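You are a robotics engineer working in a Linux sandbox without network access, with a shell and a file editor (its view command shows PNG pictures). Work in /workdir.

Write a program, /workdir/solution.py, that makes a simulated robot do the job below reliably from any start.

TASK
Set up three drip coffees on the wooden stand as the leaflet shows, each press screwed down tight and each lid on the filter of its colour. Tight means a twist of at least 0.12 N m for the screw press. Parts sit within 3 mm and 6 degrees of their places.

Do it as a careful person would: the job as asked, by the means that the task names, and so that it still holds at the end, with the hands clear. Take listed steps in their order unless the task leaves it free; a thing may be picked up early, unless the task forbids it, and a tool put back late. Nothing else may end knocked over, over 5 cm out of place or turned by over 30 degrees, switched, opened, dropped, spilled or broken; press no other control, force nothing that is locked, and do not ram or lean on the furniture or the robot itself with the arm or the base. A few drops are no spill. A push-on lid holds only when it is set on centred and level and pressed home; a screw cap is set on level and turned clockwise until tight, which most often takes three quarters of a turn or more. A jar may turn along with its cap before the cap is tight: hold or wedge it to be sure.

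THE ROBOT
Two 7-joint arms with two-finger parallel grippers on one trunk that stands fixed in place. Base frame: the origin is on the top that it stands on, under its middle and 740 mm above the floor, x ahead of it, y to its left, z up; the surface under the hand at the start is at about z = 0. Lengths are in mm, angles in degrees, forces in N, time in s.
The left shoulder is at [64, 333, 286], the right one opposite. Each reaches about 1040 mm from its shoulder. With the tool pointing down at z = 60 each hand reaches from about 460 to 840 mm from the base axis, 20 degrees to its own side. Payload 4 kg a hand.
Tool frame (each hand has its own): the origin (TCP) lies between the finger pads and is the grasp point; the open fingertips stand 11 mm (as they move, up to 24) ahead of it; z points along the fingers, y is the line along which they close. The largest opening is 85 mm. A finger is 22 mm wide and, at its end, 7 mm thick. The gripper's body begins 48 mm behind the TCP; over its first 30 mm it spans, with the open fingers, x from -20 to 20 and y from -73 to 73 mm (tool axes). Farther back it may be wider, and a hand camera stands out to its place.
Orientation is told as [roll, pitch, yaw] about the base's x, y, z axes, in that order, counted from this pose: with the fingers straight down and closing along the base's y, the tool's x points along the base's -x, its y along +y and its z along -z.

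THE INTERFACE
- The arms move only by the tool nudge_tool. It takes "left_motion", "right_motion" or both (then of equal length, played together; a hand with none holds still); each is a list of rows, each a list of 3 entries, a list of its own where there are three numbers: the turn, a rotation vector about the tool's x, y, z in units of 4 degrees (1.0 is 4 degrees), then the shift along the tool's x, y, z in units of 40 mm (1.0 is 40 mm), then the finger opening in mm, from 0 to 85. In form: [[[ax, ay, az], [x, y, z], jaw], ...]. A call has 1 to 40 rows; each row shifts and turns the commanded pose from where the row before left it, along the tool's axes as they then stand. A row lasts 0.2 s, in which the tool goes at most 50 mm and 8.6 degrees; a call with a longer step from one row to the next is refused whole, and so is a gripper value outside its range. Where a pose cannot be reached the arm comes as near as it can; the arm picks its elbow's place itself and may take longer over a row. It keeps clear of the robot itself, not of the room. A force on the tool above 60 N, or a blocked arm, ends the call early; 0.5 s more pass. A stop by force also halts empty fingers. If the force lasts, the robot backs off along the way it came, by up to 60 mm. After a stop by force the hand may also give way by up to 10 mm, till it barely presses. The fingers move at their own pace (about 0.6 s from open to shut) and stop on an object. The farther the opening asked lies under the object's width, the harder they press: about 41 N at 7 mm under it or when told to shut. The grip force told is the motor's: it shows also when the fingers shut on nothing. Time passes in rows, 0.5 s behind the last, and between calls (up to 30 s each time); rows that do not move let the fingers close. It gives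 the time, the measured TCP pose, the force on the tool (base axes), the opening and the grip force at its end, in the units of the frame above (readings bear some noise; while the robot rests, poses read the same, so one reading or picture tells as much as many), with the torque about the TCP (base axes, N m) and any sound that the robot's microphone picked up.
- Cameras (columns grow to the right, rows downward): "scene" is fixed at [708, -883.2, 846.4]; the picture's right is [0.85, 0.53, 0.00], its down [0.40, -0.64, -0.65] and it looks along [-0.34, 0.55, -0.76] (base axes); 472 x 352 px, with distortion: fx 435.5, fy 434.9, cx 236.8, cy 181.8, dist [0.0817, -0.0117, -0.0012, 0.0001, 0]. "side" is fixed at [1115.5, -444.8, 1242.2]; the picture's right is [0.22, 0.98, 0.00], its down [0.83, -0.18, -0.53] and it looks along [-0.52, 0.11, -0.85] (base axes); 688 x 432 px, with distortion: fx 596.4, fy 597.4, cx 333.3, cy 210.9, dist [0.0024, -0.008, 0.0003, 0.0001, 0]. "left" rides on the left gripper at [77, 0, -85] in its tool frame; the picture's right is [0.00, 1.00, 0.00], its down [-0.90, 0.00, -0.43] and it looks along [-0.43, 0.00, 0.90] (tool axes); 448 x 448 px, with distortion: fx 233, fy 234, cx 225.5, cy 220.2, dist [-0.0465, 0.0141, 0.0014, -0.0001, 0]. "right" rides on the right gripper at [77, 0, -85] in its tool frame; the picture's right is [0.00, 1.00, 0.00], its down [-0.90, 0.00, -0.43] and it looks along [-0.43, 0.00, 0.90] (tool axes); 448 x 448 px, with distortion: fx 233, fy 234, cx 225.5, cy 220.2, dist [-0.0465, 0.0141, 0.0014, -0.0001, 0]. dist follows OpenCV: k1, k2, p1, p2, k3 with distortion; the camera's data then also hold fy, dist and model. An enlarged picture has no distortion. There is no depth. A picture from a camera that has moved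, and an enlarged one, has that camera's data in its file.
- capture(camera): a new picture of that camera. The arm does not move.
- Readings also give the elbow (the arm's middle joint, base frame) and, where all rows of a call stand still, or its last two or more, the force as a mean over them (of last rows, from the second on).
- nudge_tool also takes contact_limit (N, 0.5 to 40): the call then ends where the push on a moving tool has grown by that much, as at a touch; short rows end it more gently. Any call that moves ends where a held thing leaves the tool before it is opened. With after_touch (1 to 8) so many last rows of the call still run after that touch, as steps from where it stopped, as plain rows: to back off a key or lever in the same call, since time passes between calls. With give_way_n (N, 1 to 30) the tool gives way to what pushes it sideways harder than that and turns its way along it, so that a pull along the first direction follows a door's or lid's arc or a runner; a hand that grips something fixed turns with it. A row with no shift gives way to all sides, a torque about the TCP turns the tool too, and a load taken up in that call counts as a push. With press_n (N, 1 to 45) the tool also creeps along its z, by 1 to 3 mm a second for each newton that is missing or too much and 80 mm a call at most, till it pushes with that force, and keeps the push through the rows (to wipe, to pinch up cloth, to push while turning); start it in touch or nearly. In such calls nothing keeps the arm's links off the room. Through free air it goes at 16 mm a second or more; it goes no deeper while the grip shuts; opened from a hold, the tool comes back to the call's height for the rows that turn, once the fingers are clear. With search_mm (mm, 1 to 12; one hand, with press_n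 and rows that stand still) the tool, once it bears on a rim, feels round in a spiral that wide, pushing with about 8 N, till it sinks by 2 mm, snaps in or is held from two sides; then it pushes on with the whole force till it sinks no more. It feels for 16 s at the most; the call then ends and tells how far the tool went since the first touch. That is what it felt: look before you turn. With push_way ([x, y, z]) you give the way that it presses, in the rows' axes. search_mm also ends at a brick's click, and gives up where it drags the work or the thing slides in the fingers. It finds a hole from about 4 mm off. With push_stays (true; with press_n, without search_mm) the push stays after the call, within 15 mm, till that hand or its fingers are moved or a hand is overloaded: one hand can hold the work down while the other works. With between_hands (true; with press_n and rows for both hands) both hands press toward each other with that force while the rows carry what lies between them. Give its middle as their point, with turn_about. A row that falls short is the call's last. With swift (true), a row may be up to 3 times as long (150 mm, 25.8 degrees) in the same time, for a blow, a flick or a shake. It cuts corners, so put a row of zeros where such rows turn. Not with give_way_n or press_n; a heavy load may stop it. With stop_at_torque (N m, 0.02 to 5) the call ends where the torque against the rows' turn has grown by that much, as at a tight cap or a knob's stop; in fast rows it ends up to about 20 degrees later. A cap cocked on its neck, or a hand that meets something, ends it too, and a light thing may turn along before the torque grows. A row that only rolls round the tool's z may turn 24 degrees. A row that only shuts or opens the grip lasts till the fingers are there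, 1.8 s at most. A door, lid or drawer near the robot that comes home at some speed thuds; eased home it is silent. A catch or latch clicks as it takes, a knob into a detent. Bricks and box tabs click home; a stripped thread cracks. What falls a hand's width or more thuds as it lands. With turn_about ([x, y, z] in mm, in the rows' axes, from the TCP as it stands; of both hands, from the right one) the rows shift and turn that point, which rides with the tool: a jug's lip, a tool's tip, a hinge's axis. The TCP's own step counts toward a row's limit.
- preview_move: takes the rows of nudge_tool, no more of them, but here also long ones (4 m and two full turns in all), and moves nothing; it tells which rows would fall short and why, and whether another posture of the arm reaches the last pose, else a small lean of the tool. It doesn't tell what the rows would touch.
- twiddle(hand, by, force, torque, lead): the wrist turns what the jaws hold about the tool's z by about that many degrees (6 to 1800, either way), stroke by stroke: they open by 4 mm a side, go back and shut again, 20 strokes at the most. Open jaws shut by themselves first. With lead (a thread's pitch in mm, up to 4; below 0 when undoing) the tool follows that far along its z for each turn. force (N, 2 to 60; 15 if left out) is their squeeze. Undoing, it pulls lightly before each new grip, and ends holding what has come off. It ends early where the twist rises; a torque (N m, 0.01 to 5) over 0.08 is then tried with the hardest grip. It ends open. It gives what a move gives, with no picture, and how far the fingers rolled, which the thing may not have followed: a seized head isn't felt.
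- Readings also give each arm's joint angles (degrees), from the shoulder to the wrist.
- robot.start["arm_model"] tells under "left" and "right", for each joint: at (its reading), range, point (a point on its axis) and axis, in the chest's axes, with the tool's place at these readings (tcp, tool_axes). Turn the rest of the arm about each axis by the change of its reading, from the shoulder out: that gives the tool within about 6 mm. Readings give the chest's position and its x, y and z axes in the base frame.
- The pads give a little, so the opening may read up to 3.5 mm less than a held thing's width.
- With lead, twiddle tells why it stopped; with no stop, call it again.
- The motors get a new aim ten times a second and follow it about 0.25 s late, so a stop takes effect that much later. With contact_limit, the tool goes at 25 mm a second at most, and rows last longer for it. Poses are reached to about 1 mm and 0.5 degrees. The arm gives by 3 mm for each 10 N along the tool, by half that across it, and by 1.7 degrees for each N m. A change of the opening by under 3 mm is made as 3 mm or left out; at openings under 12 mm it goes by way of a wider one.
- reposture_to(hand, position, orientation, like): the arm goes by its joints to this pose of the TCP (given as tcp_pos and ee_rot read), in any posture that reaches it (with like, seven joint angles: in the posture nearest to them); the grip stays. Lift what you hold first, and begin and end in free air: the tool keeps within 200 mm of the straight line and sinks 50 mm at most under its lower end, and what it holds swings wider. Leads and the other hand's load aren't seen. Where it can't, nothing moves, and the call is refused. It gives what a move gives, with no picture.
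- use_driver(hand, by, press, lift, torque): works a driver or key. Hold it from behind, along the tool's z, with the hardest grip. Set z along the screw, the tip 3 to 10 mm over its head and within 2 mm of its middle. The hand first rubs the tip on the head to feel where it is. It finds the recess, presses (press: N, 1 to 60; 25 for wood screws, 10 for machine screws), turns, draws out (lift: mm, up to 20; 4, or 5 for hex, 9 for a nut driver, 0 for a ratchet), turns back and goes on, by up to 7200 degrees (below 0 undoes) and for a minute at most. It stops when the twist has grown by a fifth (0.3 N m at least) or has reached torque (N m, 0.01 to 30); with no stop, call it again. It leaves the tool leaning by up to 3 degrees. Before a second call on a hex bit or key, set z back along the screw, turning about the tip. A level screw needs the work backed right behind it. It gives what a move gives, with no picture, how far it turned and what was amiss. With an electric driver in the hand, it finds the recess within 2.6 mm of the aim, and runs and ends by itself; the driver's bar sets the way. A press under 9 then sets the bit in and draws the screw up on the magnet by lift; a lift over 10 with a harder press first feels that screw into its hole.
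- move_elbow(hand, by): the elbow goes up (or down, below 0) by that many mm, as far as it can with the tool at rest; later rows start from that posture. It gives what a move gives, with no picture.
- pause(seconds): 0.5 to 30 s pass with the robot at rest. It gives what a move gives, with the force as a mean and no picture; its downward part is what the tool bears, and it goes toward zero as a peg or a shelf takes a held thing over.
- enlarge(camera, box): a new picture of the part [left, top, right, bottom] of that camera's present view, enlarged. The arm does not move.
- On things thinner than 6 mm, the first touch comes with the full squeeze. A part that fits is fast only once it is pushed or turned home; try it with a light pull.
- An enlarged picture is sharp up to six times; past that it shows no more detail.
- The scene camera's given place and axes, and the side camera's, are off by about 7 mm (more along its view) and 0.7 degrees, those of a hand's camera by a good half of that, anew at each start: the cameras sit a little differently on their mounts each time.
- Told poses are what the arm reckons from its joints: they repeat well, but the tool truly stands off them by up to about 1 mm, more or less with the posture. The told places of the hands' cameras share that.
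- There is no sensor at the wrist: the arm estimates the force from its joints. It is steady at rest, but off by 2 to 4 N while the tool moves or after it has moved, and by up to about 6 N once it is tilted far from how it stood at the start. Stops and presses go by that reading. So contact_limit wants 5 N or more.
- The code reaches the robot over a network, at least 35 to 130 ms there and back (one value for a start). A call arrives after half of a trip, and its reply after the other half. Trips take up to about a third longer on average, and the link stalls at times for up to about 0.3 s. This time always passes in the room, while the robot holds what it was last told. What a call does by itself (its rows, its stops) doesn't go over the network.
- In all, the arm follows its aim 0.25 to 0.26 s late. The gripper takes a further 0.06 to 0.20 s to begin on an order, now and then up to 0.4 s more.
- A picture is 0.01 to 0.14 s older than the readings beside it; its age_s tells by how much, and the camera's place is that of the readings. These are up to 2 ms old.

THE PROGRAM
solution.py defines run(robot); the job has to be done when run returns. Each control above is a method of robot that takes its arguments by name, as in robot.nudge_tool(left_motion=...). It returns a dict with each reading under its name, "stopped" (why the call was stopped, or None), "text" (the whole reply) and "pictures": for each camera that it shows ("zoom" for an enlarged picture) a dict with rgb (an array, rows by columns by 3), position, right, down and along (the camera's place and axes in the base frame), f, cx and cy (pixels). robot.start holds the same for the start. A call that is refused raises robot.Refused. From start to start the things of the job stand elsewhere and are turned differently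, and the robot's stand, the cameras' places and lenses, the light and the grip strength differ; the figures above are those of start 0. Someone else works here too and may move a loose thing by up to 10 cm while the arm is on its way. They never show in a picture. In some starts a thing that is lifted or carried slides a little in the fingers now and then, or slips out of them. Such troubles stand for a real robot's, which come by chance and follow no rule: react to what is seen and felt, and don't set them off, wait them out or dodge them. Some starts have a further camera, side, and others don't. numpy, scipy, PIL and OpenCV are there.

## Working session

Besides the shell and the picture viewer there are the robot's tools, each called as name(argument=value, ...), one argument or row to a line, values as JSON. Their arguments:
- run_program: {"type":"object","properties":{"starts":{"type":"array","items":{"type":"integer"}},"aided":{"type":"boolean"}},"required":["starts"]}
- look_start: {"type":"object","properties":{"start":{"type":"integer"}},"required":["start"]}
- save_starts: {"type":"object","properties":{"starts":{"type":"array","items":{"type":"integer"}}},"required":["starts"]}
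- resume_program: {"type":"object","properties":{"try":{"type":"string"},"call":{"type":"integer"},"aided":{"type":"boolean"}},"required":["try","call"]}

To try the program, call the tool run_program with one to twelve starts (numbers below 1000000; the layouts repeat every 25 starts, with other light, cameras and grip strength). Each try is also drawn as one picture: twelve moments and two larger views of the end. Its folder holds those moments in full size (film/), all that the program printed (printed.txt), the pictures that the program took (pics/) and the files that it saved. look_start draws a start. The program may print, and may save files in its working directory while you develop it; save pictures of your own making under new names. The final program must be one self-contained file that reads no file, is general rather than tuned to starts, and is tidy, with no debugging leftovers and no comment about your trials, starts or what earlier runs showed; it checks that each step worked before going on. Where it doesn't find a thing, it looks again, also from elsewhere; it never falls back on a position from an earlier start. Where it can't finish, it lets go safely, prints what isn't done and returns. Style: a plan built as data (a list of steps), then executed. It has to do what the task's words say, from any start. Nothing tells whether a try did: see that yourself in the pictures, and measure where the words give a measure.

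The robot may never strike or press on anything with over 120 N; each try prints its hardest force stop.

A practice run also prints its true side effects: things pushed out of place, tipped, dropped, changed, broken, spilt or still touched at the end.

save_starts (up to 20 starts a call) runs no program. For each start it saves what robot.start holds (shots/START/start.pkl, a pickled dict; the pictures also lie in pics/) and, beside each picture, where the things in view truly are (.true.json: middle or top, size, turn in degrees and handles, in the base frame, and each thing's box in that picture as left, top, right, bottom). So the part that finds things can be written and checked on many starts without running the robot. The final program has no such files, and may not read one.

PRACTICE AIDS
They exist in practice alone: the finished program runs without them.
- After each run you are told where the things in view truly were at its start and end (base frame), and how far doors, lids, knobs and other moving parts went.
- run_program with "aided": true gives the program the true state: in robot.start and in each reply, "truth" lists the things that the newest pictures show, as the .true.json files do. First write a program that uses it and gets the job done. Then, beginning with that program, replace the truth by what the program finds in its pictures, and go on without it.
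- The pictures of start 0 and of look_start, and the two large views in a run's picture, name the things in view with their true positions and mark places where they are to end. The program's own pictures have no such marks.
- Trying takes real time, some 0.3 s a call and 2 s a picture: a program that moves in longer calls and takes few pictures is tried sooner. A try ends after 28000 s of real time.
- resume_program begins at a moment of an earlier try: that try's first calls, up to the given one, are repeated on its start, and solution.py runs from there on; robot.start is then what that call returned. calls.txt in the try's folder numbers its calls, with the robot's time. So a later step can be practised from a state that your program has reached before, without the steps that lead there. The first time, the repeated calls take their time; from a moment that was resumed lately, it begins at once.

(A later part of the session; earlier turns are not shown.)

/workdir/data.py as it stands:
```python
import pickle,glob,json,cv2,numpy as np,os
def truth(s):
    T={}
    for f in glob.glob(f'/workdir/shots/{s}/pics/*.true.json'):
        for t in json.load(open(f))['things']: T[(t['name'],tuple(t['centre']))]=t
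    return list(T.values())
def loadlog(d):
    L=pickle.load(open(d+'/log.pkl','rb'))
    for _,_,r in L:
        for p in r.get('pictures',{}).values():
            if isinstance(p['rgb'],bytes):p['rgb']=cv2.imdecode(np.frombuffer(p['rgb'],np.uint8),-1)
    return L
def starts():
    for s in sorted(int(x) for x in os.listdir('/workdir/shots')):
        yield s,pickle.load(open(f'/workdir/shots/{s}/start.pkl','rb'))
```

```bash
cd /workdir && sed -n 312,560p src/p4_job.py
```

```text
        else:
            steps = span(reach, 1)
            pose = find_part(view, thing.kind, grid_of_poses(thing.pose, steps, steps, span(depth, 2)), slack, hiders)
        if pose is None:
            raise Missing(f"the {thing} is not where it was", thing)
        return view, pose

    def lookouts(self):
        """Yields arms with poses, each of which shows the most of what has been seen least of the table."""
        points, options = self.room.places(90) + 30 * UP, []
        for arm, bearing, values in itertools.product(self.hands, range(-126, 127, 18), LOOKOUTS):
            pose = arm.from_polar(bearing, *values)
            if self.gap(arm, pose) > 20:
                view = HandView(arm.lens, pose, arm.mount, arm.lens, OPEN)
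                steep = unit(view.pose[:3, 3] - points)[:, 2] > 0.8
                hidden = np.any([behind(view, points, post, 55, 330) for post in self.posts], axis=0)
                options.append((arm, pose, view.shows(points) & steep & ~hidden))
        unseen = np.ones(len(points))
        for _ in range(min(len(options), 15)):
            gains = [unseen @ shown / (1000 + norm(arm.pose[:3, 3] - pose[:3, 3])) for arm, pose, shown in options]
            arm, pose, shown = options.pop(np.argmax(gains))
            unseen[shown] /= 4
            yield arm, pose

    def tour(self, *places):
        """Yields arms with whole pictures, from over these places and then from all round the table."""
        for place, twist in itertools.product(places, (70, -70)):
            with suppress(Trouble):
                arm = self.send(Arm.looking_down, place * [1, 1, 0] + 365 * UP, twist)
                yield arm, arm.look()
        for arm, pose in self.lookouts():
            arm.jaw = OPEN
            with suppress(Trouble):
                self.visit(arm, [pose])
                yield arm, arm.look()

    def find_walls(self):
        """Finds the leaflet, which stands along a wall; till then the hands only rise and turn on the spot."""
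        for turn in LOOKING_TURNS:
            leaflet = find_leaflet(self.views + self.fixed_views)
            if leaflet is not None:
                break
            for arm in self.arms.values():
                arm.move(*arm.sweep(arm.from_polar(*arm.polar(arm.pose)[:2], 360, turn), 360, 0))
                self.views.append(arm.look())
        else:
            raise Trouble("the leaflet is not to be seen")
        shoulders = apply(inv(leaflet), [arm.shoulder for arm in self.arms.values()])
        self.room.leaflet, self.room.corner = leaflet, np.maximum(ROOM_CORNER, shoulders.max(axis=0)[:2] + [150, 90])
        for arm in self.arms.values():
            rests = [arm.resting(outward) for outward in range(30, -61, -10)]
            rests.sort(key=lambda pose: -min(self.room.clearance(moved_balls(pose, hand_balls(OPEN))), 80))
            arm.rests = rests[:3]

    def survey(self):
        """Looks over the table till the stand, the leaflet's colours and all parts are known."""
        room = self.room
        for count, (arm, view) in enumerate(self.tour()):
            self.views.append(view)
            if room.stand is None and count > 0:
                pose, agreement = find_stand(self.views)
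                room.stand = pose if agreement > 0.62 else None
            if self.colours is None and count > 1:
                self.find_walls()
                self.colours = read_colour_order(self.views, room.leaflet)
            self.look_round(arm, view)
            if room.stand is not None and self.colours and not self.missing():
                return
        if room.stand is None or self.colours is None:
            raise Trouble("the stand or the leaflet's colours are not to be seen")

    def patches(self, view, colour):
        """The places on the table where a whole picture shows a part's colour, but no known thing is."""
        room = self.room
        hulls = ([hull(*body, 4) for body in room.bodies()] + [hull(post, 65, 200) for post in self.posts]
                 + [apply(room.leaflet, on_leaflet([-1.1, -1.1, 1.1, 1.1], [0, 1.1, 0, 1.1]))])
        return [place for place in spot_patches(view, colour, hulls)
                if norm(room.places(150) - place[:3, 3], axis=1).min() < 30]

    def search(self, *places):
        """Looks for the parts that have gone astray, standing or fallen, first near these places."""
        examined = []
        self.search_stand()
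        for arm, view in self.tour(*places) if self.missing() else ():
            self.look_round(arm, view)
            for kind, colour in self.missing():
                for patch in self.patches(view, colour):
                    if (kind, colour) in self.missing() and all(apart(patch, old) > 30 for old in examined):
                        examined.append(patch)
                        with suppress(Trouble):
                            self.examine(kind, colour, patch)
            if not self.missing():
                return

    def examine(self, kind, colour, place):
        """Looks from straight above whether and how a part lies near a place."""
        arm = self.send(Arm.looking_down, place[:3, 3] + 255 * UP)
        pose = find_fallen(arm.zoom(hull(place, 85, 40)), kind, colour, place)
        if pose is not None:
            self.room.add(Thing(kind, colour, pose))
        for near in self.room.things:       # it may have knocked against these
            if not (near.placed or near.fallen or near.astray_on_stand) and apart(near.pose, place) < 130:
                with suppress(Trouble):
                    near.pose = level(same_way(self.measure(arm, near, 20)[1], near.pose), 0)
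        if pose is None:
            view = arm.look()
            self.look_round(arm, view)
            patch = next((patch for patch in self.patches(view, colour) if apart(patch, place) < 45), None)
            if patch is not None and (kind, colour) in self.missing():
                self.note_patch(arm, Thing(kind, colour, level(patch, STAND_TOP * self.room.is_on_stand(patch))))

    def note_patch(self, arm, thing):
        """Notes a part of which only the colour has shown: it stands on top of the stand, or it lies askew."""
        if thing.astray_on_stand:
            with suppress(Missing):
                thing.pose = self.measure(arm, thing, 6)[1]
                self.room.add(thing)
                return
        if sum(apart(thing.pose, old) < 15 for old in self.shoved) < 3:
            thing.askew = True
            self.room.add(thing)

    def search_stand(self):
        """Looks whether a lost part has landed in one of the places on the stand."""
        for (kind, colour), (slot, stack) in itertools.product(self.missing(), enumerate(self.stacks)):
            if kind not in stack and SEATS[kind].below in ("stand", *stack) and (kind, colour) in self.missing():
                thing = Thing(kind, colour, self.seat_of(kind, slot))
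                with suppress(Trouble):
                    arm = self.send(Arm.looking_down, thing.pose[:3, 3] + (KINDS[kind].height + 185) * UP)
                    thing.pose = self.measure(arm, thing, 6)[1]
                    self.room.add(thing)

    def calibrate(self, name):
        """Finds how a hand camera sits on its mount, from views of one part from several sides."""
        arm = self.arms[name]
        arm.usable = False

        def poses_over(thing):
            top = thing.pose[:3, 3] + (KINDS[thing.kind].height + 50) * UP
            sides = ([arm.over(top, -100), arm.over(top, -65)], [arm.over(top + 110 * UP)],
                     [arm.over(top + 40 * UP) @ frame((-85, 0, 0))], [arm.over(top)],
                     [arm.over(top, 100), arm.over(top, 65)])
            choices = ([shifted(pose, rise * UP) for pose in poses for rise in (0, 30, 60)] for poses in sides)
            return [next((pose for pose in poses if self.gap(arm, pose) > 15), None) for poses in choices]

        def rank(thing):
            awkward = abs(norm((thing.pose[:3, 3] - arm.shoulder)[:2]) - 400)
            return self.looked_at.count(str(thing)), thing.kind in PALE_KINDS, thing.kind != "filter", awkward

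        things = sorted((thing for thing in self.room.things if not thing.fallen), key=rank)
        thing = next((thing for thing in things if all(pose is not None for pose in poses_over(thing))), None)
        if thing is None:
            raise Trouble(f"the {name} camera has no part to look at")
        self.looked_at.append(str(thing))
        sightings = []
        for pose in poses_over(thing):
            self.visit(arm, [pose])
            view, seen = self.measure(arm, thing, 26, np.array([20, 20, 10, 1.5, 1.5, 0.01]), 14)
            seen = seen @ frame(yaw=yaw_of(thing.pose) - yaw_of(seen))
            edges = visible_edges(view, KINDS[thing.kind].edges, seen, [(seen, *KINDS[thing.kind].core)])
            sightings.append((view, find_edges(view, edges, seen, 0.6)))
        correction, left_over = solve_mounting(sightings, thing.pose)
        if left_over > 0.45:
            raise Trouble(f"the {name} camera's views do not agree")
        arm.mount = arm.mount @ correction
        for thing, camera in arm.spotted:
            thing.pose = level(camera @ correction @ inv(camera) @ thing.pose, 0)
        arm.usable = True

    def measure_stand(self):
        """Measures the stand from above; what stands on it has moved with it."""
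        room, views = self.room, []
        placed = [thing for thing in room.things if thing.placed]
        for height in (240, 320, 380):
            views.append(self.send(Arm.hovering, room.stand[:3, 3] + height * UP).look())
            fits = []
            for guess in (room.stand, same_way(find_stand(views)[0], room.stand)):
                carried = [(guess @ inv(room.stand) @ thing.pose, *thing.body[1:]) for thing in placed]
                fits.append(fit_stand(views[-1], guess, carried + room.bodies(*placed)))
            pose, agreement = max(fits, key=lambda fit: fit[1])
            if agreement > 0.45:
                for thing in placed:
                    thing.pose = pose @ inv(room.stand) @ thing.pose
                room.stand = pose
                return
        raise Trouble("the stand is not where it was")

    def find_front(self):
        """Turns the stand's frame so that the label lies on the side of -y."""
        self.measure_stand()
        stand = same_way(self.room.stand, self.room.leaflet)
        turned = stand @ frame(yaw=180)
        here = self.shows_label(stand)
        there = None if here else self.shows_label(turned)
        if here == there:
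            raise Trouble("the stand's label is not to be seen")
        self.room.stand = turned if there or here is False else stand

    def shows_label(self, stand):
        """Whether the label is on the side of -y; None if that side cannot be seen."""
        x, z = np.meshgrid(span(45, 1.5), span(5, 2.5) + STAND_TOP / 2)
        face = apply(stand, np.c_[x.ravel(), np.full(x.size, -STAND_HALF[1] - 1), z.ravel()])
        poses = [stand @ tool_pose((along, -STAND_HALF[1] - out, 200), 90 + turn)
                 for turn in (0, 40, -40, 80, -80) for out in (60, 90) for along in (0, 60, -60)]
        options = [(arm, pose) for arm in self.hands for pose in poses if self.gap(arm, pose) > 15]
        for arm, pose in options[::len(options) // 4 + 1]:
            with suppress(Trouble):
                self.visit(arm, [pose])
                view = arm.zoom(face)
                shown = view.shows(face) & ~np.any([behind(view, face, *body) for body in self.room.bodies()], axis=0)
                if shown.mean() > 0.4:
                    return bool(view.look_up("pale", face[shown]).mean() > 0.35)
        return None

    # moving parts

    def seat_of(self, kind, slot):
        below = self.stacks[slot].get(SEATS[kind].below)
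        return level(below.pose if below else self.room.stand @ frame((HOLLOWS[slot], 0, 0)), SEATS[kind].height)

    def ease(self, arm, pose, load, spare, rise):
        """How well a hand gets down to a grasp and up again; NO_WAY if it does not."""
        strain = arm.posture(pose)[2]
        if strain > 1 or tilt_of(pose @ FINGERS_DOWN) > 75:
            return NO_WAY
        poses = pose, shifted(pose, rise * UP), arm.raised(pose, 120)
        gap = min(self.gap(arm, there, spare, load.grip.opening) for there in poses)
        return min(gap, 25) - 40 * strain ** 3 - abs(arm.polar(pose)[3]) / 20 if gap > 3 else NO_WAY

    def tried_before(self, arm, grasp):
        """The cost of a pose that is like earlier ones which came to nothing."""
        return sum(8 + 20 * (norm(turn_between(old, grasp)) < 40) for hand, old in self.grasps
                   if hand is arm and apart(old, grasp) < 20)

    def best_delivery(self, arm, load, slot):
        """The merit and the yaw of the best way to set a part in its place."""
        seat, spare = self.seat_of(load.thing.kind, slot)[:3, 3], [load.thing, *self.stacks[slot].values()]
        poses = {yaw: frame(seat, yaw) @ load.hold for yaw in ANY_TURN}
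        return max((self.ease(arm, pose, load, spare, load.hover) - self.tried_before(arm, pose), yaw)
                   for yaw, pose in poses.items())

    def top_grasps(self, arm, things, grip, pitch):
        """Yields the merits, the hand and the loads of the grasps by which it gets at upright parts."""
        for thing, turn in itertools.product(things, grip.turns):
            load = Load(thing, grip, grip.hold(pitch), turn)
            ease = self.ease(arm, load.grasp, load, self.room.around(thing), HOVER)
            if ease > NO_WAY:
                cost = 1.5 * abs(pitch) + 8 * (arm.name == "left") + 15 * GRIPS[thing.kind].index(grip)
                yield ease - cost - self.tried_before(arm, load.grasp) + 99 * thing.astray_on_stand, arm, load
```

```bash
cd /workdir && sed -n 560,778p src/p4_job.py
```

```text
                yield ease - cost - self.tried_before(arm, load.grasp) + 99 * thing.astray_on_stand, arm, load

    def choose(self, things, slot):
        """The merit, hand and load of the best way to bring one of these parts to the stand; no load if none."""
        best = NO_WAY, None, None
        for pitch in PITCHES:
            for arm, grip in itertools.product(self.hands, GRIPS[things[0].kind]):
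                for merit, _, load in heapq.nlargest(1, self.top_grasps(arm, things, grip, pitch), key=FIRST):
                    best = max(best, (merit + self.best_delivery(arm, load, slot)[0], arm, load), key=FIRST)
            if best[0] > 30 - 1.5 * abs(pitch):
                break
        return best

    def take(self, arm, load):
        """Looks at a part from ever closer, grips it and lifts it."""
        thing = load.thing
        self.grasps.append((arm, load.grasp))
        arm.jaw = OPEN
        self.visit(arm, [arm.raised(load.grasp, rise) for rise in (120, 170, 80)])
        self.look_round(arm, arm.look())
        for reach, opening in ((12, OPEN), (4, load.grip.opening)):
            pose = same_way(self.measure(arm, thing, reach)[1], thing.pose)
            thing.pose = level(pose, thing.pose[2, 3]) if tilt_of(pose) < 3 else pose
            blocked = self.ease(arm, load.grasp, load, self.room.around(thing), HOVER) == NO_WAY
            if blocked or thing not in self.room.things:
                raise Trouble(f"the {thing} needs another grasp")
            arm.jaw = opening
            self.travel(arm, shifted(load.grasp, HOVER * UP))
        self.lift(arm, load)

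    def lift(self, arm, load):
        """Sinks to a grasp from above it, grips the part and lifts it."""
        thing = load.thing
        if arm.feel(load.grasp, 5):
            raise Missing(f"the fingers met something on their way to the {thing}", thing)
        if not load.grip.fits(arm.set_jaw(load.grip.shut)):
            arm.set_jaw(load.grip.opening)
            raise Missing(f"the fingers did not get the {thing}", thing)
        self.room.things.remove(thing)
        arm.load = load
        arm.move(shifted(arm.aim, HOVER * UP))

    def room_for(self, thing, places):
        """How far places on the table are from the robot and from all else but a part."""
        to_robot = np.min([norm((places - post[:3, 3])[:, :2], axis=1) for post in self.posts], axis=0) - 80
        return np.minimum(self.room.distances(places, [thing]), to_robot)

    def free_places(self, thing):
        """Yields roomy places on the table for a part, those near its own first."""
        here, free = thing.body[0][:3, 3] * [1, 1, 0], []
        places = np.vstack([here, self.room.places(0)])
        room = self.room_for(thing, places)
        for k in (0, *np.argsort(norm(places - here, axis=1) / 15 - np.minimum(room, 110))):
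            if room[k] > 55 and all(norm(places[k] - place) > 70 for place in free):
                free.append(places[k])
                yield places[k]

    def landings(self, thing):
        """Yields merits and poses for a fallen part: on its foot or, less good, lying where it is easy to take."""
        kind = thing.kind
        lie, grip = LIES[kind][0], SIDE_GRIPS[kind][0]
        again = Load(thing, grip, grip.hold(45 - lie.tilt), 0)
        for place, yaw in itertools.product(itertools.islice(self.free_places(thing), 9), range(0, 360, 30)):
            for tilt in SETTLING_TILTS[kind]:
                yield -tilt / 5, frame(place + 28 * np.sin(np.radians(tilt)) * UP, yaw, tilt)
            grasp = frame(place, yaw) @ lying(kind, lie.tilt, lie.middle) @ again.hold
            ease = max(self.ease(arm, grasp, again, [thing], HOVER) for arm in self.hands)
            if ease > NO_WAY:
                yield ease - 60, frame(place, yaw) @ lying(kind, min(tilt_of(thing.pose), lie.tilt + 25), lie.middle)

    def side_grasps(self, thing):
        """Yields the merits, hands and loads of the grasps that get at a fallen part."""
        for arm, grip in itertools.product(self.hands, SIDE_GRIPS[thing.kind]):
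            for turn, pitch in itertools.product(grip.turns, grip.pitches):
                half = frame(yaw=180 * round(turn / 180))
                load = Load(thing, grip, half @ grip.hold(-pitch * half[0, 0]), wrap(turn, 180))
                ease = self.ease(arm, load.grasp, load, [thing], HOVER)
                if ease > NO_WAY:
                    yield ease - abs(load.turn) / 2 - 30 * grip.overhung - self.tried_before(arm, load.grasp), arm, load

    def choose_move(self, thing, grasps, landings):
        """The best hand and load for moving a part on the table, and the hand's poses for setting it down."""
        options = []
        for (taking, arm, load), (merit, pose) in itertools.product(grasps, landings):
            end = pose @ load.hold
            ease = self.ease(arm, shifted(end, 12 * UP), load, [thing], HOVER)
            if ease > NO_WAY:
                way = apart(load.grasp, end) / 30 + norm(turn_between(load.grasp, end)) / 8
                options.append((taking + merit + ease - way, arm, load, end))
        if not options:
            raise Hemmed(f"no hand gets at the {thing}", thing)
        options.sort(key=FIRST, reverse=True)
        _, arm, load, _ = options[0]
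        return arm, load, [option[3] for option in options if option[2] is load]

    def set_down(self, arm, ends):
        """Lowers the held part onto the table at the first of these poses of the hand that it gets to."""
        thing = arm.load.thing
        self.travel(arm, *(shifted(pose, 35 * UP) for pose in ends[:8]))
        arm.feel(shifted(arm.aim, -43 * UP), 3)
        pose = arm.pose @ inv(arm.load.hold) @ frame(yaw=-arm.load.turn)
        thing.pose = pose if tilt_of(pose) > 60 else level(pose, 0)
        self.let_go(arm)

    def stand_up(self, thing):
        """Takes a fallen part across its axis, turns it in the air and sets it on its foot."""
        arm, load, ends = self.choose_move(thing, self.side_grasps(thing), self.landings(thing))
        self.grasps.append((arm, load.grasp))
        arm.jaw = load.grip.opening
        back = -load.grasp[:3, 2] if load.grip.overhung else UP
        self.visit(arm, [shifted(load.grasp, (HOVER + rise) * back) for rise in (20, 50, 80)])
        self.lift(arm, load)
        self.set_down(arm, ends)
        if thing.fallen:
            raise Missing(f"the {thing} had to be laid down elsewhere first", thing)

    def bring_nearer(self, thing, slot):
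        """Moves a part to where a hand can take it to its place on the stand."""
        def merit(place):
            turned = (Thing(thing.kind, thing.colour, frame(place, yaw)) for yaw in (0, 90))
            return min(self.choose([there], slot)[0] for there in turned)

        good = filter(lambda pair: pair[0] > NO_WAY, ((merit(place), place) for place in self.free_places(thing)))
        landings = [(merit, frame(place, yaw)) for merit, place in itertools.islice(good, 6) for yaw in ANY_TURN[::2]]
        grasps = [grasp for arm, grip, pitch in itertools.product(self.hands, GRIPS[thing.kind], PITCHES + FAR_PITCHES)
                  for grasp in heapq.nlargest(1, self.top_grasps(arm, [thing], grip, pitch), key=FIRST)]
        arm, load, ends = self.choose_move(thing, grasps, landings)
        self.take(arm, load)
        self.set_down(arm, ends)

    def shoves(self, thing):
        """Yields the merits, the hands and both ends of the pushes that take a part into the open."""
        shape = KINDS[thing.kind]
        middle = apply(thing.pose, (0, 0, shape.solids[0][1] / 2)) * [1, 1, 0]
        backs = shape.radius + np.array([46, 34, 22] if thing.askew else [10, 22, 34, 46])
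        for way in ring(1, 0, count=24)[:, :3]:
            track = middle + np.outer(np.linspace(0, SHOVE, 7), way)
            low, high = self.room_for(thing, track), self.room_for(thing, track + 60 * UP)
            if any(room.min() < min(room[0] - 3, shape.radius + 3) for room in (low, high)):
                continue
            merit = min(low[-1], 90) + min(high[-1], 60) - norm(self.room.places(0) - track[-1], axis=1).min() / 2
            for arm, yaw, pitch, height in itertools.product(self.hands, ANY_TURN[::2], (0, 25, -25, 45), (14, 30)):
                tips = tool_pose(middle + height * UP, yaw, pitch) @ frame((0, 0, -tip_ahead(SHOVING)))
                starts = (shifted(tips, -back * way) for back in backs)
                start = next((pose for pose in starts if self.gap(arm, pose, (), SHOVING) > 3), None)
                end = shifted(tips, (SHOVE - shape.radius - 5) * way)
                if start is None or min(self.gap(arm, pose, [thing], SHOVING) for pose in (tips, end)) <= 3:
                    continue
                if all(self.gap(arm, shifted(start, rise * UP), (), SHOVING) > 3 for rise in (30, 60, 90)):
                    cost = abs(pitch) + height + abs(apart(start, tips) - backs[0]) + 60 * arm.posture(start)[2] ** 3
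                    yield merit - cost / 2 - self.tried_before(arm, start), arm, start, end

    def shove(self, thing):
        """Slides a part along with the fingertips."""
        self.shoved.append(thing.pose)
        merit, arm, start, end = max(self.shoves(thing), key=FIRST, default=(NO_WAY, None, None, None))
        if merit == NO_WAY:
            raise Trouble(f"there is no room to push the {thing}")
        self.grasps.append((arm, start))
        arm.jaw = SHOVING
        self.visit(arm, [shifted(start, 90 * UP)])
        if not arm.feel(start, 5):
            arm.feel(end, 3)
            arm.move(shifted(arm.aim, unit(start[:3, 3] - end[:3, 3]) * min(apart(arm.aim, start), 10)))
        arm.move(shifted(arm.aim, 90 * UP))

    def measure_load(self, arm):
        """Looks at how the part sits in the fingers; gives its pose."""
        load, kind = arm.load, arm.load.thing.kind
        pose = arm.pose @ inv(load.hold)
        view = arm.zoom(hull(shifted(pose, -load.slack * UP), KINDS[kind].radius, KINDS[kind].height + load.slack, 10))
        pose = find_held(view, kind, pose, load.turn, load.slack)
        if pose is None:
            raise Trouble(f"the {load.thing} does not show in the fingers")
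        load.hold = inv(pose) @ arm.pose
        return pose

    def measure_seat(self, arm, slot, yaw):
        """Looks past the held part at what it is to go on."""
        load, kind = arm.load, arm.load.thing.kind
        seat = self.seat_of(kind, slot)
        mouth = seat[:3, 3] + (SEATS[kind].depth + load.hold[2, 3]) * UP
        turns, lean = (0, 30, -30, 60, -60, 90, -90)[load.troubles:], np.degrees(np.arcsin(-load.hold[0, 2]))
        self.visit(arm, (frame(mouth + rise * UP, yaw + turn) @ tool_pose((88, 0, 0), 0, pitch)
                         for pitch in (0, lean) for turn in turns for rise in (25, 60, 100)))
        below = self.stacks[slot].get(SEATS[kind].below)
        if below:
            below.pose = level(self.measure(arm, below, 10)[1], below.pose[2, 3])
            return self.seat_of(kind, slot)
        hollow = level(seat, 0)
        view = arm.zoom(hull(hollow, HOLLOW_RADIUS, STAND_TOP, 12))
        hiders = [*self.room.bodies(), (arm.pose @ inv(load.hold), *load.thing.body[1:])]
        edges = visible_edges(view, ring(HOLLOW_RADIUS, STAND_TOP), hollow, hiders)
        rough = best_match(view, edges, grid_of_poses(hollow, span(6, 0.5), span(6, 0.5)), 0.5)
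        hollow, agreement = fit_edges(view, edges, rough, RESTING)
        if agreement < 0.4:
            raise Missing("the hollow is not where it was", None)
        return level(hollow, SEATS[kind].height)

    def let_go(self, arm):
        """Opens the fingers and lifts the hand clear."""
        load, arm.load = arm.load, None
        self.room.things.append(load.thing)
        arm.set_jaw(load.grip.opening)
        arm.move(shifted(arm.aim, HOVER * UP))
        arm.set_jaw(OPEN)

    def deliver(self, arm, slot):
        load, thing = arm.load, arm.load.thing
        ease, yaw = self.best_delivery(arm, load, slot)
        if ease == NO_WAY:
            raise Trouble(f"the {thing} cannot be brought to its place")
        self.grasps.append((arm, frame(self.seat_of(thing.kind, slot)[:3, 3], yaw) @ load.hold))
        seat = frame(self.measure_seat(arm, slot, yaw)[:3, 3], yaw)
        self.travel(arm, shifted(seat @ load.hold, load.hover * UP))
        self.measure_load(arm)
        arm.settle(shifted(seat @ load.hold, (SEATS[thing.kind].depth + 6) * UP))
        arm.feel(shifted(seat @ load.hold, -0.8 * UP), 2)
        lowest = seat[2, 3] + 1.8
```

```bash
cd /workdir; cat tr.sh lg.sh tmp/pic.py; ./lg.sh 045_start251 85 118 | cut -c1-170
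```

```text
#!/bin/sh
# tr.sh RUN...: troubles in short
for r in "$@"; do echo -n "== $r"; awk '$1+0>0{n=$1+0} /### TROUBLE|## shove|## stand_up/{print n, $0}' runs/$r/lines.txt | sed 's/### TROUBLE//; s/the \(left\|right\) arm was stopped://; s/\(stand_up [a-z ]*\).*/\1/; s/ yaw.*//; s/stopped in row.*left the tool.*/SLIP/; s/ the / /g; s/## //' | cut -c1-64 | awk '{k=$0; sub(/^[0-9]+ /,"",k); if(k==p){c++}else{if(c)printf " x%d",c+1; c=0; printf "; %s",$0} p=k} END{if(c)printf " x%d",c+1; print ""}' | tr -s ' '; done
#!/bin/sh
# lg.sh run from to [width]: log lines between call numbers
awk -v a=$2 -v b=$3 '$1+0>0{n=$1+0} n>=a && n<=b' runs/$1/lines.txt | grep -v "capture\|enlarge" | sed "s/{'stopped.*/STOP/; s/ q \[.*\]//; s/{'contact_limit': 7}/feel/; s/, /,/g" | cut -c1-${4:-140}
import sys; sys.path.insert(0,'/workdir')
from data import *
d=sys.argv[1]; L=loadlog('runs/'+d); ims=[]
for i in sys.argv[2:]:
    n,kw,r=L[int(i)]; im=list(r['pictures'].values())[0]['rgb'][...,::-1].copy(); cv2.putText(im,i,(4,18),0,.6,(0,0,255),2); ims.append(im)
while len(ims)%3: ims.append(ims[0]*0)
cv2.imwrite('/workdir/tmp/o.png',np.vstack([np.hstack(ims[k:k+3]) for k in range(0,len(ims),3)]))
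85 nudge l 1  t 152.2 [430.3,-108.2,72.1] [0.0,-0.1,134.8] F [-0.4,1.0,1.4] Tz 0.08 w 63.6 30.2 
86 nudge l 4  t 153.6 [430.3,-107.9,117.3] [0.1,-0.2,134.8] F [-1.0,0.3,-1.3] Tz -0.11 w 63.6 29.8 
88 nudge l 27  t 160.2 [216.3,-23.1,193.2] [0.0,0.2,120.0] F [-0.8,1.0,-0.9] Tz -0.17 w 63.6 29.7 
  # measure_seat [259.4,-100.3,10.2] yaw -46 tilt 0.0
91 nudge l 6  t 162.3 [248.8,-80.7,150.5] [0.0,0.2,120.0] F [-1.7,-0.1,-1.5] Tz 0.09 w 63.6 30.2 
92 nudge l 1  t 163.3 [248.9,-81.0,150.8] [0.0,0.3,120.0] F [-1.8,0.5,1.2] Tz 0.08 w 84.8 0.0 
### TROUBLE the left arm was stopped: DROP glass at [249. -81.  79.]
### recover  cpu 34
93 nudge l 1  t 164.5 [248.9,-80.9,150.7] [0.0,0.3,120.0] F [-1.7,0.6,1.1] Tz 0.07 w 56.0 0.1 
94 nudge l 1  t 165.7 [248.9,-80.9,150.7] [0.0,0.3,120.0] F [-1.8,0.6,1.1] Tz 0.07 w 84.8 0.1 
95 nudge l 3  t 166.9 [248.9,-81.1,210.7] [0.0,0.3,120.0] F [-1.3,-0.1,0.1] Tz -0.09 w 84.8 0.1 
97 nudge l 26  t 173.1 [525.8,60.1,864.9] [-1.1,74.9,149.1] F [-1.2,-0.6,-1.2] Tz 0.2 w 84.8 0.0 
99 nudge r 27  t 179.4 [207.0,-158.6,186.5] [0.3,0.1,-131.2] F [1.1,-0.9,0.9] Tz -0.01 w 85.3 0.0 
  # locate glass [256.6,-93.1,16.6] yaw -46 tilt 1.2 agree 0.24 TRUE [261.0,-104.0] z1.0 yaw -121.0 tilt 25
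  # locate glass [256.5,-94.7,16.6] yaw -106 tilt 3.6 agree 0.26 TRUE [261.0,-104.0] z1.0 yaw -121.0 tilt 25
102 nudge r 5  t 182.0 [269.3,-219.0,187.2] [-0.3,0.1,-151.9] F [0.9,-1.0,0.6] Tz 0.03 w 85.3 0.1 
  # locate glass [339.7,-182.5,12.3] yaw -46 tilt 0.5 agree 0.21
  # locate glass [339.4,-183.4,20.8] yaw -46 tilt 0.6 agree 0.34
105 nudge r 5  t 184.5 [339.9,-278.4,187.6] [0.2,0.1,-170.1] F [1.3,-1.1,0.2] Tz -0.06 w 85.3 0.1 
  # locate glass [419.0,-265.7,10.6] yaw -46 tilt 0.3 agree 0.19
  # locate glass [418.2,-267.5,20.2] yaw -46 tilt 2.2 agree 0.39
108 nudge r 28  t 191.8 [290.5,-148.5,271.7] [0.0,-0.4,-57.3] F [1.1,-1.1,0.5] Tz -0.02 w 85.3 0.0 
111 nudge r 15  t 197.3 [206.4,-163.8,162.5] [-0.4,0.1,-132.2] F [1.2,0.6,0.5] Tz 0.01 w 85.3 0.1 
  # find_fallen glass at [ 261.05609061 -105.20355133] None
  # locate press [17.4,-25.6,7.4] yaw 0 tilt 1.2 agree 0.30
  # locate glass [31.9,-24.3,-11.3] yaw -0 tilt 0.9 agree 0.30
  # identify spot glass [ 30.46290595 -30.0084211 ] -> None
  # locate glass [257.5,-93.1,27.7] yaw -0 tilt 0.2 agree 0.33 TRUE [261.0,-104.0] z1.0 yaw -121.0 tilt 25
  # locate glass [257.5,-93.1,27.7] yaw -0 tilt 0.2 agree 0.33 TRUE [261.0,-104.0] z1.0 yaw -121.0 tilt 25
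### set_in_place ('glass',0) cpu 42
### TROUBLE the glass lies askew
### recover  cpu 42
## shove glass [257.0,-92.7,22.0] yaw 0 tilt 0.0
117 nudge r 27  t 220.1 [527.1,-599.6,865.0] [-0.5,74.8,149.4] F [2.7,-2.4,1.2] Tz -0.09 w 85.3 0.1 
```

```bash
cd /workdir && sed -n 1,108p src/p1_head.py; grep -n "^def \|^class " src/p2_see.py
```

```text
"""Sets up three drip coffees on the wooden stand, in the order of the leaflet.

The hand cameras find the parts by their round edges. Every part is looked at
before it is gripped, in the fingers, and again once it sits in its place.
Lengths are in mm, angles in degrees, poses are 4 x 4 matrices in the base frame.
"""
import heapq
import itertools
from contextlib import suppress
from dataclasses import dataclass
from functools import cached_property, partial
from operator import itemgetter

import cv2
import numpy as np
from scipy.ndimage import maximum_filter
from scipy.optimize import least_squares
from scipy.spatial import cKDTree
from scipy.spatial.transform import Rotation


class Trouble(Exception):
    """A step did not work as planned."""


class Missing(Trouble):
    """A thing, given after the words, is not where it was; None stands for the stand."""


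class Hemmed(Missing):
    """No hand gets at a part, so that it has to be pushed along and then found anew."""


# ------------------------------------------------------------------ poses

UP = np.array([0.0, 0.0, 1.0])
FINGERS_DOWN = np.diag([-1.0, 1.0, -1.0, 1.0])
inv = np.linalg.inv
norm = np.linalg.norm
FIRST = itemgetter(0)


def frame(place=(0, 0, 0), yaw=0.0, pitch=0.0, roll=0.0):
    pose = np.eye(4)
    pose[:3, :3] = Rotation.from_euler("xyz", [roll, pitch, yaw], degrees=True).as_matrix()
    pose[:3, 3] = place
    return pose


def small_move(six):
    """The pose given by a shift and a rotation vector."""
    pose = np.eye(4)
    pose[:3, :3] = Rotation.from_rotvec(six[3:], degrees=True).as_matrix()
    pose[:3, 3] = six[:3]
    return pose


def shifted(pose, by):
    pose = pose.copy()
    pose[:3, 3] += by
    return pose


def apply(pose, points):
    """Points as one pose, or each of many poses, carries them."""
    place = pose[:3, 3] if pose.ndim == 2 else pose[:, None, :3, 3]
    return np.asarray(points, float) @ np.swapaxes(pose[..., :3, :3], -1, -2) + place


def unit(vectors):
    return vectors / np.maximum(norm(vectors, axis=-1, keepdims=True), 1e-9)


def wrap(angle, period=360.0):
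    return (angle + period / 2) % period - period / 2


def heading(vector):
    return np.degrees(np.arctan2(vector[1], vector[0]))


def yaw_of(pose):
    return heading(pose[:3, 0])


def tilt_of(pose):
    return np.degrees(np.arccos(np.clip(pose[2, 2], -1, 1)))


def level(pose, height):
    """The pose set upright at a height."""
    return frame((*pose[:2, 3], height), yaw_of(pose))


def same_way(pose, like):
    """The pose, or the same turned half round, whichever points more like the other."""
    return pose @ frame(yaw=180 * (pose[:3, 0] @ like[:3, 0] < 0))


def apart(a, b):
    """The level distance between two poses."""
    return norm(a[:2, 3] - b[:2, 3])


def turn_between(a, b):
    return Rotation.from_matrix(a[:3, :3].T @ b[:3, :3]).as_rotvec(degrees=True)


3:def ring(radius, height, centre=(0.0, 0.0), count=60, first=0.0):
10:def stroke(a, b, count=20):
16:def outline(corners, count=20):
20:def rectangle(x, y, z):
25:class Kind:
51:class Lie:
77:def lying(kind, tilt, middle):
90:def on_leaflet(across, up):
97:class Thing:
124:def hull(pose, radius, height, margin=0.0):
131:def camera_pose(picture):
138:def pinhole(lens, pose, points):
150:def sample(image, pixels):
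158:def closed(image, radius):
164:def hues(rgb):
170:def table_colour(rgb, otherwise=(-0.15, -0.18, 165.0)):
177:def colour_masks(rgb, table):
192:class View:
228:class HandView(View):
248:def doubled_angles(image, floor):
255:def behind(view, points, pose, radius, height):
265:def edge_pixels(view, edges, poses):
272:def best_match(view, edges, poses, blur):
282:def find_edges(view, edges, pose, window):
297:def misfit(view, camera, pose, found):
303:def fit_edges(view, edges, pose, slack, windows=(1.5, 0.9, 0.6)):
315:def grid_of_poses(pose, x=(0,), y=(0,), z=(0,), yaw=(0,), pitch=(0,), roll=(0,)):
324:def span(reach, step):
328:def visible_edges(view, edges, pose, hiders=()):
339:def level_grid(xs, ys, height):
344:class Layer:
375:def spot_things(view):
393:def spot_patches(view, colour, hulls):
409:def votes(views, mask, points):
415:def find_layout(views, probes):
435:def find_stand(views):
442:def fit_stand(view, guess, hiders):
452:def find_leaflet(views):
465:def read_colour_order(views, leaflet):
484:def locate(view, kind, poses, slack, hiders=()):
497:def dark_dots(view, scale):
506:def locate_holes(view, poses, slack, holes=PRESS_HOLES):
525:def find_press(view, pose, depth):
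532:def find_held(view, kind, pose, turn, slack):
548:def ear_turn(view, pose):
565:def find_part(view, kind, poses, slack, hiders=()):
576:def find_seated(view, kind, pose):
586:def find_fallen(view, kind, colour, place):
602:def identify(view, spot):
614:def solve_mounting(sightings, part):
```

```bash
cd /workdir && sed -n 20,130p src/p2_see.py; sed -n 478,612p src/p2_see.py; python3 tmp/pic.py 045_start251 100 101 112 113 114 115 2>&1 | tail -1
```

```text
def rectangle(x, y, z):
    return [(-x, -y, z), (x, -y, z), (x, y, z), (-x, y, z)]


@dataclass(frozen=True)
class Kind:
    """A kind of part, measured from the middle of its foot."""
    radius: float
    height: float
    rings: tuple        # (radius, height) of its sharp round edges, the plainest first
    core: tuple         # (radius, height) of the body that hides edges behind it
    solids: tuple       # (radius, height) of cylinders that together hold it

    @property
    def edges(self):
        return np.vstack([ring(*edge) for edge in self.rings])


KINDS = {
    "glass": Kind(33.0, 85.0, ((24.7, 23.4), (33.0, 84.5), (29.95, 84.5)), (0.0, 0.0), ((33, 85),)),
    "filter": Kind(44.5, 60.0, ((44.05, 8.3), (30.5, 59.5), (27.3, 59.5)), (31.3, 58.5), ((44.5, 60),)),
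    "press": Kind(26.0, 46.0, ((26.0, 2.65),), (9.0, 46.0), ((26, 4), (12, 46))),
    "lid": Kind(32.5, 34.0, ((32.5, 7.7), (27.0, 15.25), (7.9, 32.3)), (0.0, 0.0), ((32.5, 20), (12, 34))),
}
PALE_KINDS, COLOURS = ("glass", "press"), ("red", "gold", "teal")
PRESS_HOLES = np.vstack([ring(10.0, 3.0, count=8), ring(16.25, 3.0, count=14, first=9.0),
                         ring(22.5, 3.0, count=20)])[:, :3]
EAR_RADIUS, EAR_HEIGHT = 37.5, 47.5


@dataclass(frozen=True)
class Lie:
    """A way in which a part lies when it has fallen over, and which of its edges then show from above."""
    tilt: float
    middle: float       # height of its middle over the table
    rings: tuple
    arcs: tuple = ()    # rings of which only the upper half shows
    sides: tuple = ()   # (radius, height) at both ends of each straight piece of its outline

    @property
    def edges(self):
        lines = [stroke((0, side * a[0], a[1]), (0, side * b[0], b[1])) for a, b in self.sides for side in (-1, 1)]
        return np.vstack([ring(*edge, count=40) for edge in self.rings]
                         + [ring(*edge, count=40)[11:30] for edge in self.arcs] + lines)


FILTER_SIDE = ((26.2, 0.3),), ((42.9, 6.1), (43.8, 9.2), (30.2, 60.4)), (((30.4, 12), (30.5, 45)),)
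PRESS_DISC, PRESS_STEM, PRESS_TAB = (((26.0, 0.0),), ((26.0, 3.0),)), ((5.8, 10), (5.8, 30)), ((11.0, 31), (11.0, 46))
LIES = {
    "glass": [Lie(86.0, 30.0, ((32.0, 85.3),), ((25.0, 24.3), (23.6, 9.5), (25.8, 0.0)), (((26.0, 0), (33.1, 85)),))],
    "filter": [Lie(105.0, 37.0, *FILTER_SIDE), Lie(92.0, 43.5, *FILTER_SIDE),
               Lie(180.0, 30.0, ((43.0, 7.0), (26.3, 0.0)))],
    "press": [Lie(109.0, 17.5, *PRESS_DISC, (PRESS_STEM,)), Lie(116.0, 13.0, *PRESS_DISC, (PRESS_STEM, PRESS_TAB))],
    "lid": [Lie(136.0, 18.0, ((32.8, 6.4), (26.6, 1.0), (23.3, -0.5)))],
}


def lying(kind, tilt, middle):
    """The pose of a tilted part whose middle is at this height over the origin."""
    return frame((0, 0, middle), pitch=tilt) @ frame((0, 0, -KINDS[kind].height / 2))


STAND_HALF, STAND_TOP = (175.0, 53.0), 22.0
HOLLOWS, HOLLOW_RADIUS = (-115.0, 0.0, 115.0), 30.1
STAND_EDGES = np.vstack([outline(rectangle(*STAND_HALF, STAND_TOP), 50)]
                        + [ring(HOLLOW_RADIUS, STAND_TOP, (x, 0.0)) for x in HOLLOWS])

LEAFLET_HALF, LEAFLET_RUN, LEAFLET_TOP, LEAFLET_DEPTH = 210.0, 152.0, 265.0, 195.0


def on_leaflet(across, up):
    """Points of the leaflet's face, across in -1..1 and up in 0..1, from the middle of its lower edge."""
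    across, up = np.broadcast_arrays(across, up)
    return np.stack([across * LEAFLET_HALF, up * LEAFLET_RUN, up * LEAFLET_TOP], axis=-1)


@dataclass(eq=False)
class Thing:
    kind: str
    colour: str
    pose: np.ndarray
    placed: bool = False
    askew: bool = False     # it leans or lies in no known way, and its pose only tells about where

    def __str__(self):
        return f"{self.colour} {self.kind}".strip()

    @property
    def fallen(self):
        return tilt_of(self.pose) > 60

    @property
    def astray_on_stand(self):
        return self.pose[2, 3] > 5 and not self.placed and not self.fallen

    @property
    def body(self):
        """The upright cylinder round it."""
        radius, height = KINDS[self.kind].radius, KINDS[self.kind].height
        if self.fallen:
            return level(self.pose @ frame((0, 0, height / 2)), 0), np.hypot(radius, height / 2), 2 * radius
        return self.pose, radius, height


def hull(pose, radius, height, margin=0.0):
    """Points round a cylinder."""
    return apply(pose, np.vstack([ring(radius + margin, level, count=16)[:, :3] for level in (0, height)]))


# ------------------------------------------------------------------ pictures

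STANDING = np.array([20.0, 20.0, 4.0, 1.5, 1.5, 0.01])
RESTING = np.array([20.0, 20.0, 0.5, 0.3, 0.3, 0.01])
TILTED = np.array([20.0, 20.0, 4.0, 8.0, 8.0, 0.01])
HELD = np.array([20.0, 3.0, 20.0, 3.0, 10.0, 0.01])


def locate(view, kind, poses, slack, hiders=()):
    """Searches the poses for a part and fits it. Gives its pose and the share of its edges that agree."""
    shape, middle = KINDS[kind], poses[len(poses) // 2]

    def edges_at(pose):
        return visible_edges(view, shape.edges, pose, [*hiders, (pose, *shape.core)])

    if len(edges_at(middle)) < 0.25 * len(shape.edges):
        return middle, 0.0
    guesses = middle, best_match(view, edges_at(middle)[::len(shape.rings) // 2 + 1], poses, 0.5)
    return max((fit_edges(view, edges_at(pose), pose, slack) for pose in guesses), key=lambda fit: fit[1])


def dark_dots(view, scale):
    """The pixels of dark dots of the size of a press's holes."""
    light = view.lab[..., 0]
    filled = closed(light, 1.3 * scale + 1)
    _, _, boxes, centres = cv2.connectedComponentsWithStats((filled - light > 0.17 * filled + 3).astype(np.uint8))
    dot = (boxes[:, 2:4].max(axis=1) < 2.2 * scale + 3) & (boxes[:, 2:4].min(axis=1) > 0.5 * scale)
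    return np.vstack([centres[dot], [-1e4, -1e4]])


def locate_holes(view, poses, slack, holes=PRESS_HOLES):
    """Searches the poses for a press by the holes in its disc. Gives its pose and how many holes agree."""
    scale = view.scale(poses[len(poses) // 2][:3, 3])
    dots = cKDTree(dark_dots(view, scale))
    off = dots.query(view.project(apply(poses, holes)))[0] / scale
    pose, move = poses[np.exp(-off ** 2).sum(axis=1).argmax()], np.zeros(6)

    def pixels(six):
        return view.project(apply(pose @ small_move(six), holes))

    for window in (1.5, 0.8, 0.5):
        off, nearest = dots.query(pixels(move))
        near = off < window * scale
        move = least_squares(
            lambda six: np.r_[(pixels(six) - dots.data[nearest])[near].ravel() / scale, 0.2 * six / slack],
            move, loss="soft_l1", f_scale=0.15, x_scale=slack).x
    return pose @ small_move(move), near.sum()


def find_press(view, pose, depth):
    """A press near a pose, turned in any way; None if no holes show there."""
    poses = grid_of_poses(pose, span(1, 1), span(1, 1), span(depth, 2), span(90, 2))
    pose, holes = locate_holes(view, poses, np.array([5.0, 5.0, depth + 1, 1.0, 1.0, 5.0]))
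    return pose if holes >= 12 else None


def find_held(view, kind, pose, turn, slack):
    """A part that is held at this turn and may have swung, or slid by up to slack; None if it is not there."""
    shape, slides = KINDS[kind], np.arange(-max(round(slack), 12), 13)
    if kind == "press":
        pivot = frame((0, 0, shape.height))
        poses = grid_of_poses(pose @ pivot, x=span(8, 1), y=span(1, 1), z=slides, pitch=span(12, 2)) @ inv(pivot)
        pose, holes = locate_holes(view, poses, HELD, apply(frame(yaw=-turn), PRESS_HOLES))
        return pose if holes >= 12 else None
    edges = visible_edges(view, ring(*shape.rings[0]), pose, [(pose, *shape.core)])
    pose = best_match(view, edges, grid_of_poses(pose, span(12, 1), span(5, 1), slides), 0.5)
    pose, pivot = fit_edges(view, edges, pose, STANDING)[0], frame((0, 0, shape.rings[0][1]))
    poses = grid_of_poses(pose @ pivot, x=span(1.5, 0.5), z=span(3, 0.5), pitch=span(14, 1), roll=span(5, 1))
    pose, agreement = locate(view, kind, poses @ inv(pivot), HELD)
    return pose if agreement > 0.5 else None


def ear_turn(view, pose):
    """By how much a filter's black ears are turned from the pose's x axis; None if they do not show."""
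    scale = view.scale(pose[:3, 3] + EAR_HEIGHT * UP)
    black = closed(1 - closed(1 - view.masks["black"], 0.5 * scale), 4 * scale)     # without specks and glints
    rings = [ring(radius, EAR_HEIGHT, count=360)[:, :3] for radius in EAR_RADIUS + span(3, 1.5)]
    points = apply(pose, np.vstack(rings))
    shown = (view.shows(points) & ~behind(view, points, pose, *KINDS["filter"].core)).reshape(-1, 360)
    dark, shown = (shown * sample(black, view.project(points)).reshape(-1, 360)).mean(axis=0), shown.mean(axis=0)
    off = abs(wrap(np.arange(360) - np.arange(360)[:, None]))
    peak = (((off < 9) - 0.5 * ((off > 14) & (off < 24))) @ dark).reshape(2, 180).sum(axis=0).argmax()
    ears = off[[peak, peak + 180]] < 14
    weights = dark * ears[ears @ shown > (ears @ shown).max() - 1].sum(axis=0)
    if weights.sum() < 7:
        return None
    return wrap(peak + weights @ wrap(np.arange(360) - peak, 180) / weights.sum(), 180)


def find_part(view, kind, poses, slack, hiders=()):
    """A part among the poses, with its x axis along a filter's ears or a press's tab; None if it is not there."""
    pose, agreement = locate(view, kind, poses, slack, hiders)
    if agreement < 0.55 or kind == "lid" and view.look_up("print", apply(pose, ring(18, 19)[:, :3])).mean() < 0.75:
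        return None
    if kind == "filter":
        turn = ear_turn(view, pose)
        return None if turn is None else pose @ frame(yaw=turn)
    return find_press(view, pose, 0) if kind == "press" else pose


def find_seated(view, kind, pose):
    """A part that has been set down about here, even if it lies cocked; None if it is not there."""
    if kind == "press":
        return find_press(view, pose, 8)
    upright = grid_of_poses(pose, span(6, 1), span(6, 1), span(4, 2))
    cocked = grid_of_poses(shifted(pose, 4 * UP), span(6, 1.5), span(6, 1.5), span(4, 2), span(90, 30), span(12, 4))
    found = find_part(view, kind, upright, TILTED)
    return find_part(view, kind, cocked, TILTED) if found is None else found


def find_fallen(view, kind, colour, place):
    """A part that has fallen over near a place, from a picture taken straight above; None if there is none."""
    fits = [(0.45, None)]
    for lie in LIES[kind]:
        part = lying(kind, lie.tilt, lie.middle)
        edges = np.c_[apply(part, lie.edges[:, :3]), lie.edges[:, 3:] @ part[:3, :3].T]
        pose = best_match(view, edges[::2], grid_of_poses(place, span(42, 3), span(42, 3), yaw=range(0, 360, 6)), 1.5)
        pose = best_match(view, edges, grid_of_poses(pose, span(4, 1), span(4, 1), yaw=span(8, 2)), 0.6)
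        pose, agreement = fit_edges(view, edges, pose, np.array([20.0, 20.0, 2.0, 0.5, 3.0, 10.0]))
        inside = view.look_up(colour or "pale", apply(pose @ part, [(0, 0, height) for height in range(10, 22)])).mean()
        around = view.look_up("table", apply(pose, ring(2 * lie.middle, 0)[:, :3])).mean()
        if abs(pose[2, 3]) < 7 and inside > 0.4 and agreement + around / 2 > 0.75:
            fits.append((agreement, pose @ part))
    return max(fits, key=lambda fit: fit[0])[1]


def identify(view, spot):
    """The part that an enlarged picture shows at a spotted place, or None."""
    eye, seen = view.pose[:3, 3], apply(spot.pose, [0, 0, KINDS[spot.kind].rings[0][1]])
    for kind in (spot.kind,) if spot.colour else ("press", "glass"):
        place = eye + (seen - eye) * (eye[2] - KINDS[kind].rings[0][1]) / (eye[2] - seen[2])
        poses = grid_of_poses(frame(place * [1, 1, 0]), span(7, 1), span(7, 1), span(12, 4))
        pose = find_part(view, kind, poses, STANDING)
        if pose is not None:
            return Thing(kind, spot.colour, level(pose, 0))
    return None

IndexError: list index out of range
```

```bash
cd /workdir && grep -n "capture\|enlarge" runs/045_start251/lines.txt | sed -n 30,50p | cut -c1-60; awk '$1+0>=95 && $1+0<=116 && ($2=="capture"||$2=="enlarge"){print $1,$2,$3}' runs/045_start251/lines.txt | tr '\n' ';'; echo; awk '$1+0>=160 && $1+0<=190 && ($2=="capture"||$2=="enlarge"){print $1,$2}' runs/045_start254/lines.txt | tr '\n' ';'; echo; awk '$1+0>=155 && $1+0<=182 && ($2=="capture"||$2=="enlarge"){print $1,$2}' runs/045_start256/lines.txt | tr '\n' ';'; echo; awk '$1+0>=85 && $1+0<=114 && ($2=="capture"||$2=="enlarge"){print $1,$2}' runs/045_start257/lines.txt | tr '\n' ';'; cat tmp/dropcode.py; cat mkdrop.sh
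```

```text
124:64 enlarge {'camera': 'right', 'box': [112, 103, 336, 32
131:68 capture {'camera': 'right'} 
135:71 enlarge {'camera': 'right', 'box': [230, 186, 304, 26
142:77 capture {'camera': 'left'} 
143:78 enlarge {'camera': 'left', 'box': [161, 133, 277, 249
146:81 enlarge {'camera': 'left', 'box': [146, 153, 294, 301
153:89 enlarge {'camera': 'left', 'box': [174, 45, 268, 139]
164:100 enlarge {'camera': 'right', 'box': [159, 40, 287, 16
168:103 enlarge {'camera': 'right', 'box': [160, 41, 288, 16
172:106 enlarge {'camera': 'right', 'box': [160, 41, 286, 16
176:109 capture {'camera': 'right'} 
178:112 enlarge {'camera': 'right', 'box': [113, 0, 337, 224
180:113 capture {'camera': 'right'} 
181:114 enlarge {'camera': 'right', 'box': [0, 138, 168, 306
185:115 enlarge {'camera': 'right', 'box': [120, 3, 288, 171
199:126 enlarge {'camera': 'right', 'box': [165, 43, 291, 16
203:129 enlarge {'camera': 'right', 'box': [160, 36, 290, 16
207:132 enlarge {'camera': 'right', 'box': [159, 39, 287, 16
211:135 capture {'camera': 'right'} 
213:138 enlarge {'camera': 'right', 'box': [111, 0, 337, 226
215:139 enlarge {'camera': 'right', 'box': [74, 0, 374, 300]
100 enlarge {'camera':;103 enlarge {'camera':;106 enlarge {'camera':;109 capture {'camera':;112 enlarge {'camera':;113 capture {'camera':;114 enlarge {'camera':;115 enlarge {'camera':;
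162 enlarge;173 enlarge;176 enlarge;179 capture;184 enlarge;185 capture;186 enlarge;187 enlarge;188 enlarge;
167 enlarge;170 enlarge;173 capture;176 enlarge;177 enlarge;178 enlarge;179 capture;180 enlarge;
86 enlarge;98 enlarge;101 enlarge;104 enlarge;107 capture;110 enlarge;111 capture;112 enlarge;

# ---- EXPERIMENT: drops each part once somewhere on its way
import random as _rnd, builtins as _bi2, zlib as _zl
_D = dict(left=None, seen=set(), n=0, rng=None, rec=None)
_play, _take = Arm.play, Job.take
def _take2(job, arm, load):
    if _D['rng'] is None: _D['rng'] = _rnd.Random(_zl.crc32(arm.lens['rgb'].tobytes()))
    key = (load.thing.kind, sum(len(s) for s in job.stacks))
    _D['left'] = None
    _take(job, arm, load)
    if key not in _D['seen']:
        _D['seen'].add(key); _D['left'] = _D['rng'].randint(1, 36)
def _play2(arm, rows, goal, **o):
    if arm.load and _D['left'] is not None and not o:
        if _D['left'] < len(rows):
            rows = rows[:max(_D['left'],1)][:39]; _D['left'] = None; _D['n'] += 1
            arm.call('nudge_tool', **{f'{arm.name}_motion': rows})
            arm.call('nudge_tool', **{f'{arm.name}_motion': [STILL + [min(85., arm.load.grip.width + 22)]]})
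            arm.aim = arm.pose
            return f'DROP {arm.load.thing} at {(arm.pose @ inv(arm.load.hold))[:3, 3].round()}'
        _D['left'] -= len(rows)
    return _play(arm, rows, goal, **o)
Arm.play, Job.take = _play2, _take2
class _Stop(BaseException): pass
_last = []
def print(t):
    _last.append(t)
    if t.startswith(('All', 'Not')): _bi2.print(_D['n'], 'drops;', t[:90])
    elif len(_last) > 1 and 'no loose' in t and _last[-2] == t or len(_last) > 9 and len({x.split(':')[0] for x in _last[-10:]}) == 1:
        _bi2.print(_D['n'], 'drops; STUCK', t[:90]); raise _Stop
_run0 = run
def run(robot):
    global PLAN
    skip = ('press', 'lid')[_zl.crc32(robot.start['pictures']['left']['rgb'].tobytes()) % 2]
    PLAN = [s for s in PLAN if not s[0].startswith(('screw', 'set ' + skip))]
    try: _run0(robot)
    except _Stop: pass
#!/bin/sh
# practice-only drop test; needs tmp/dropcode.py so that it can never stand in as the final program
cd /workdir; ./mk.sh final
(cat final.py; echo; echo "exec(open('/workdir/tmp/dropcode.py').read())"; cat src/dev_rec.py) > solution.py
```

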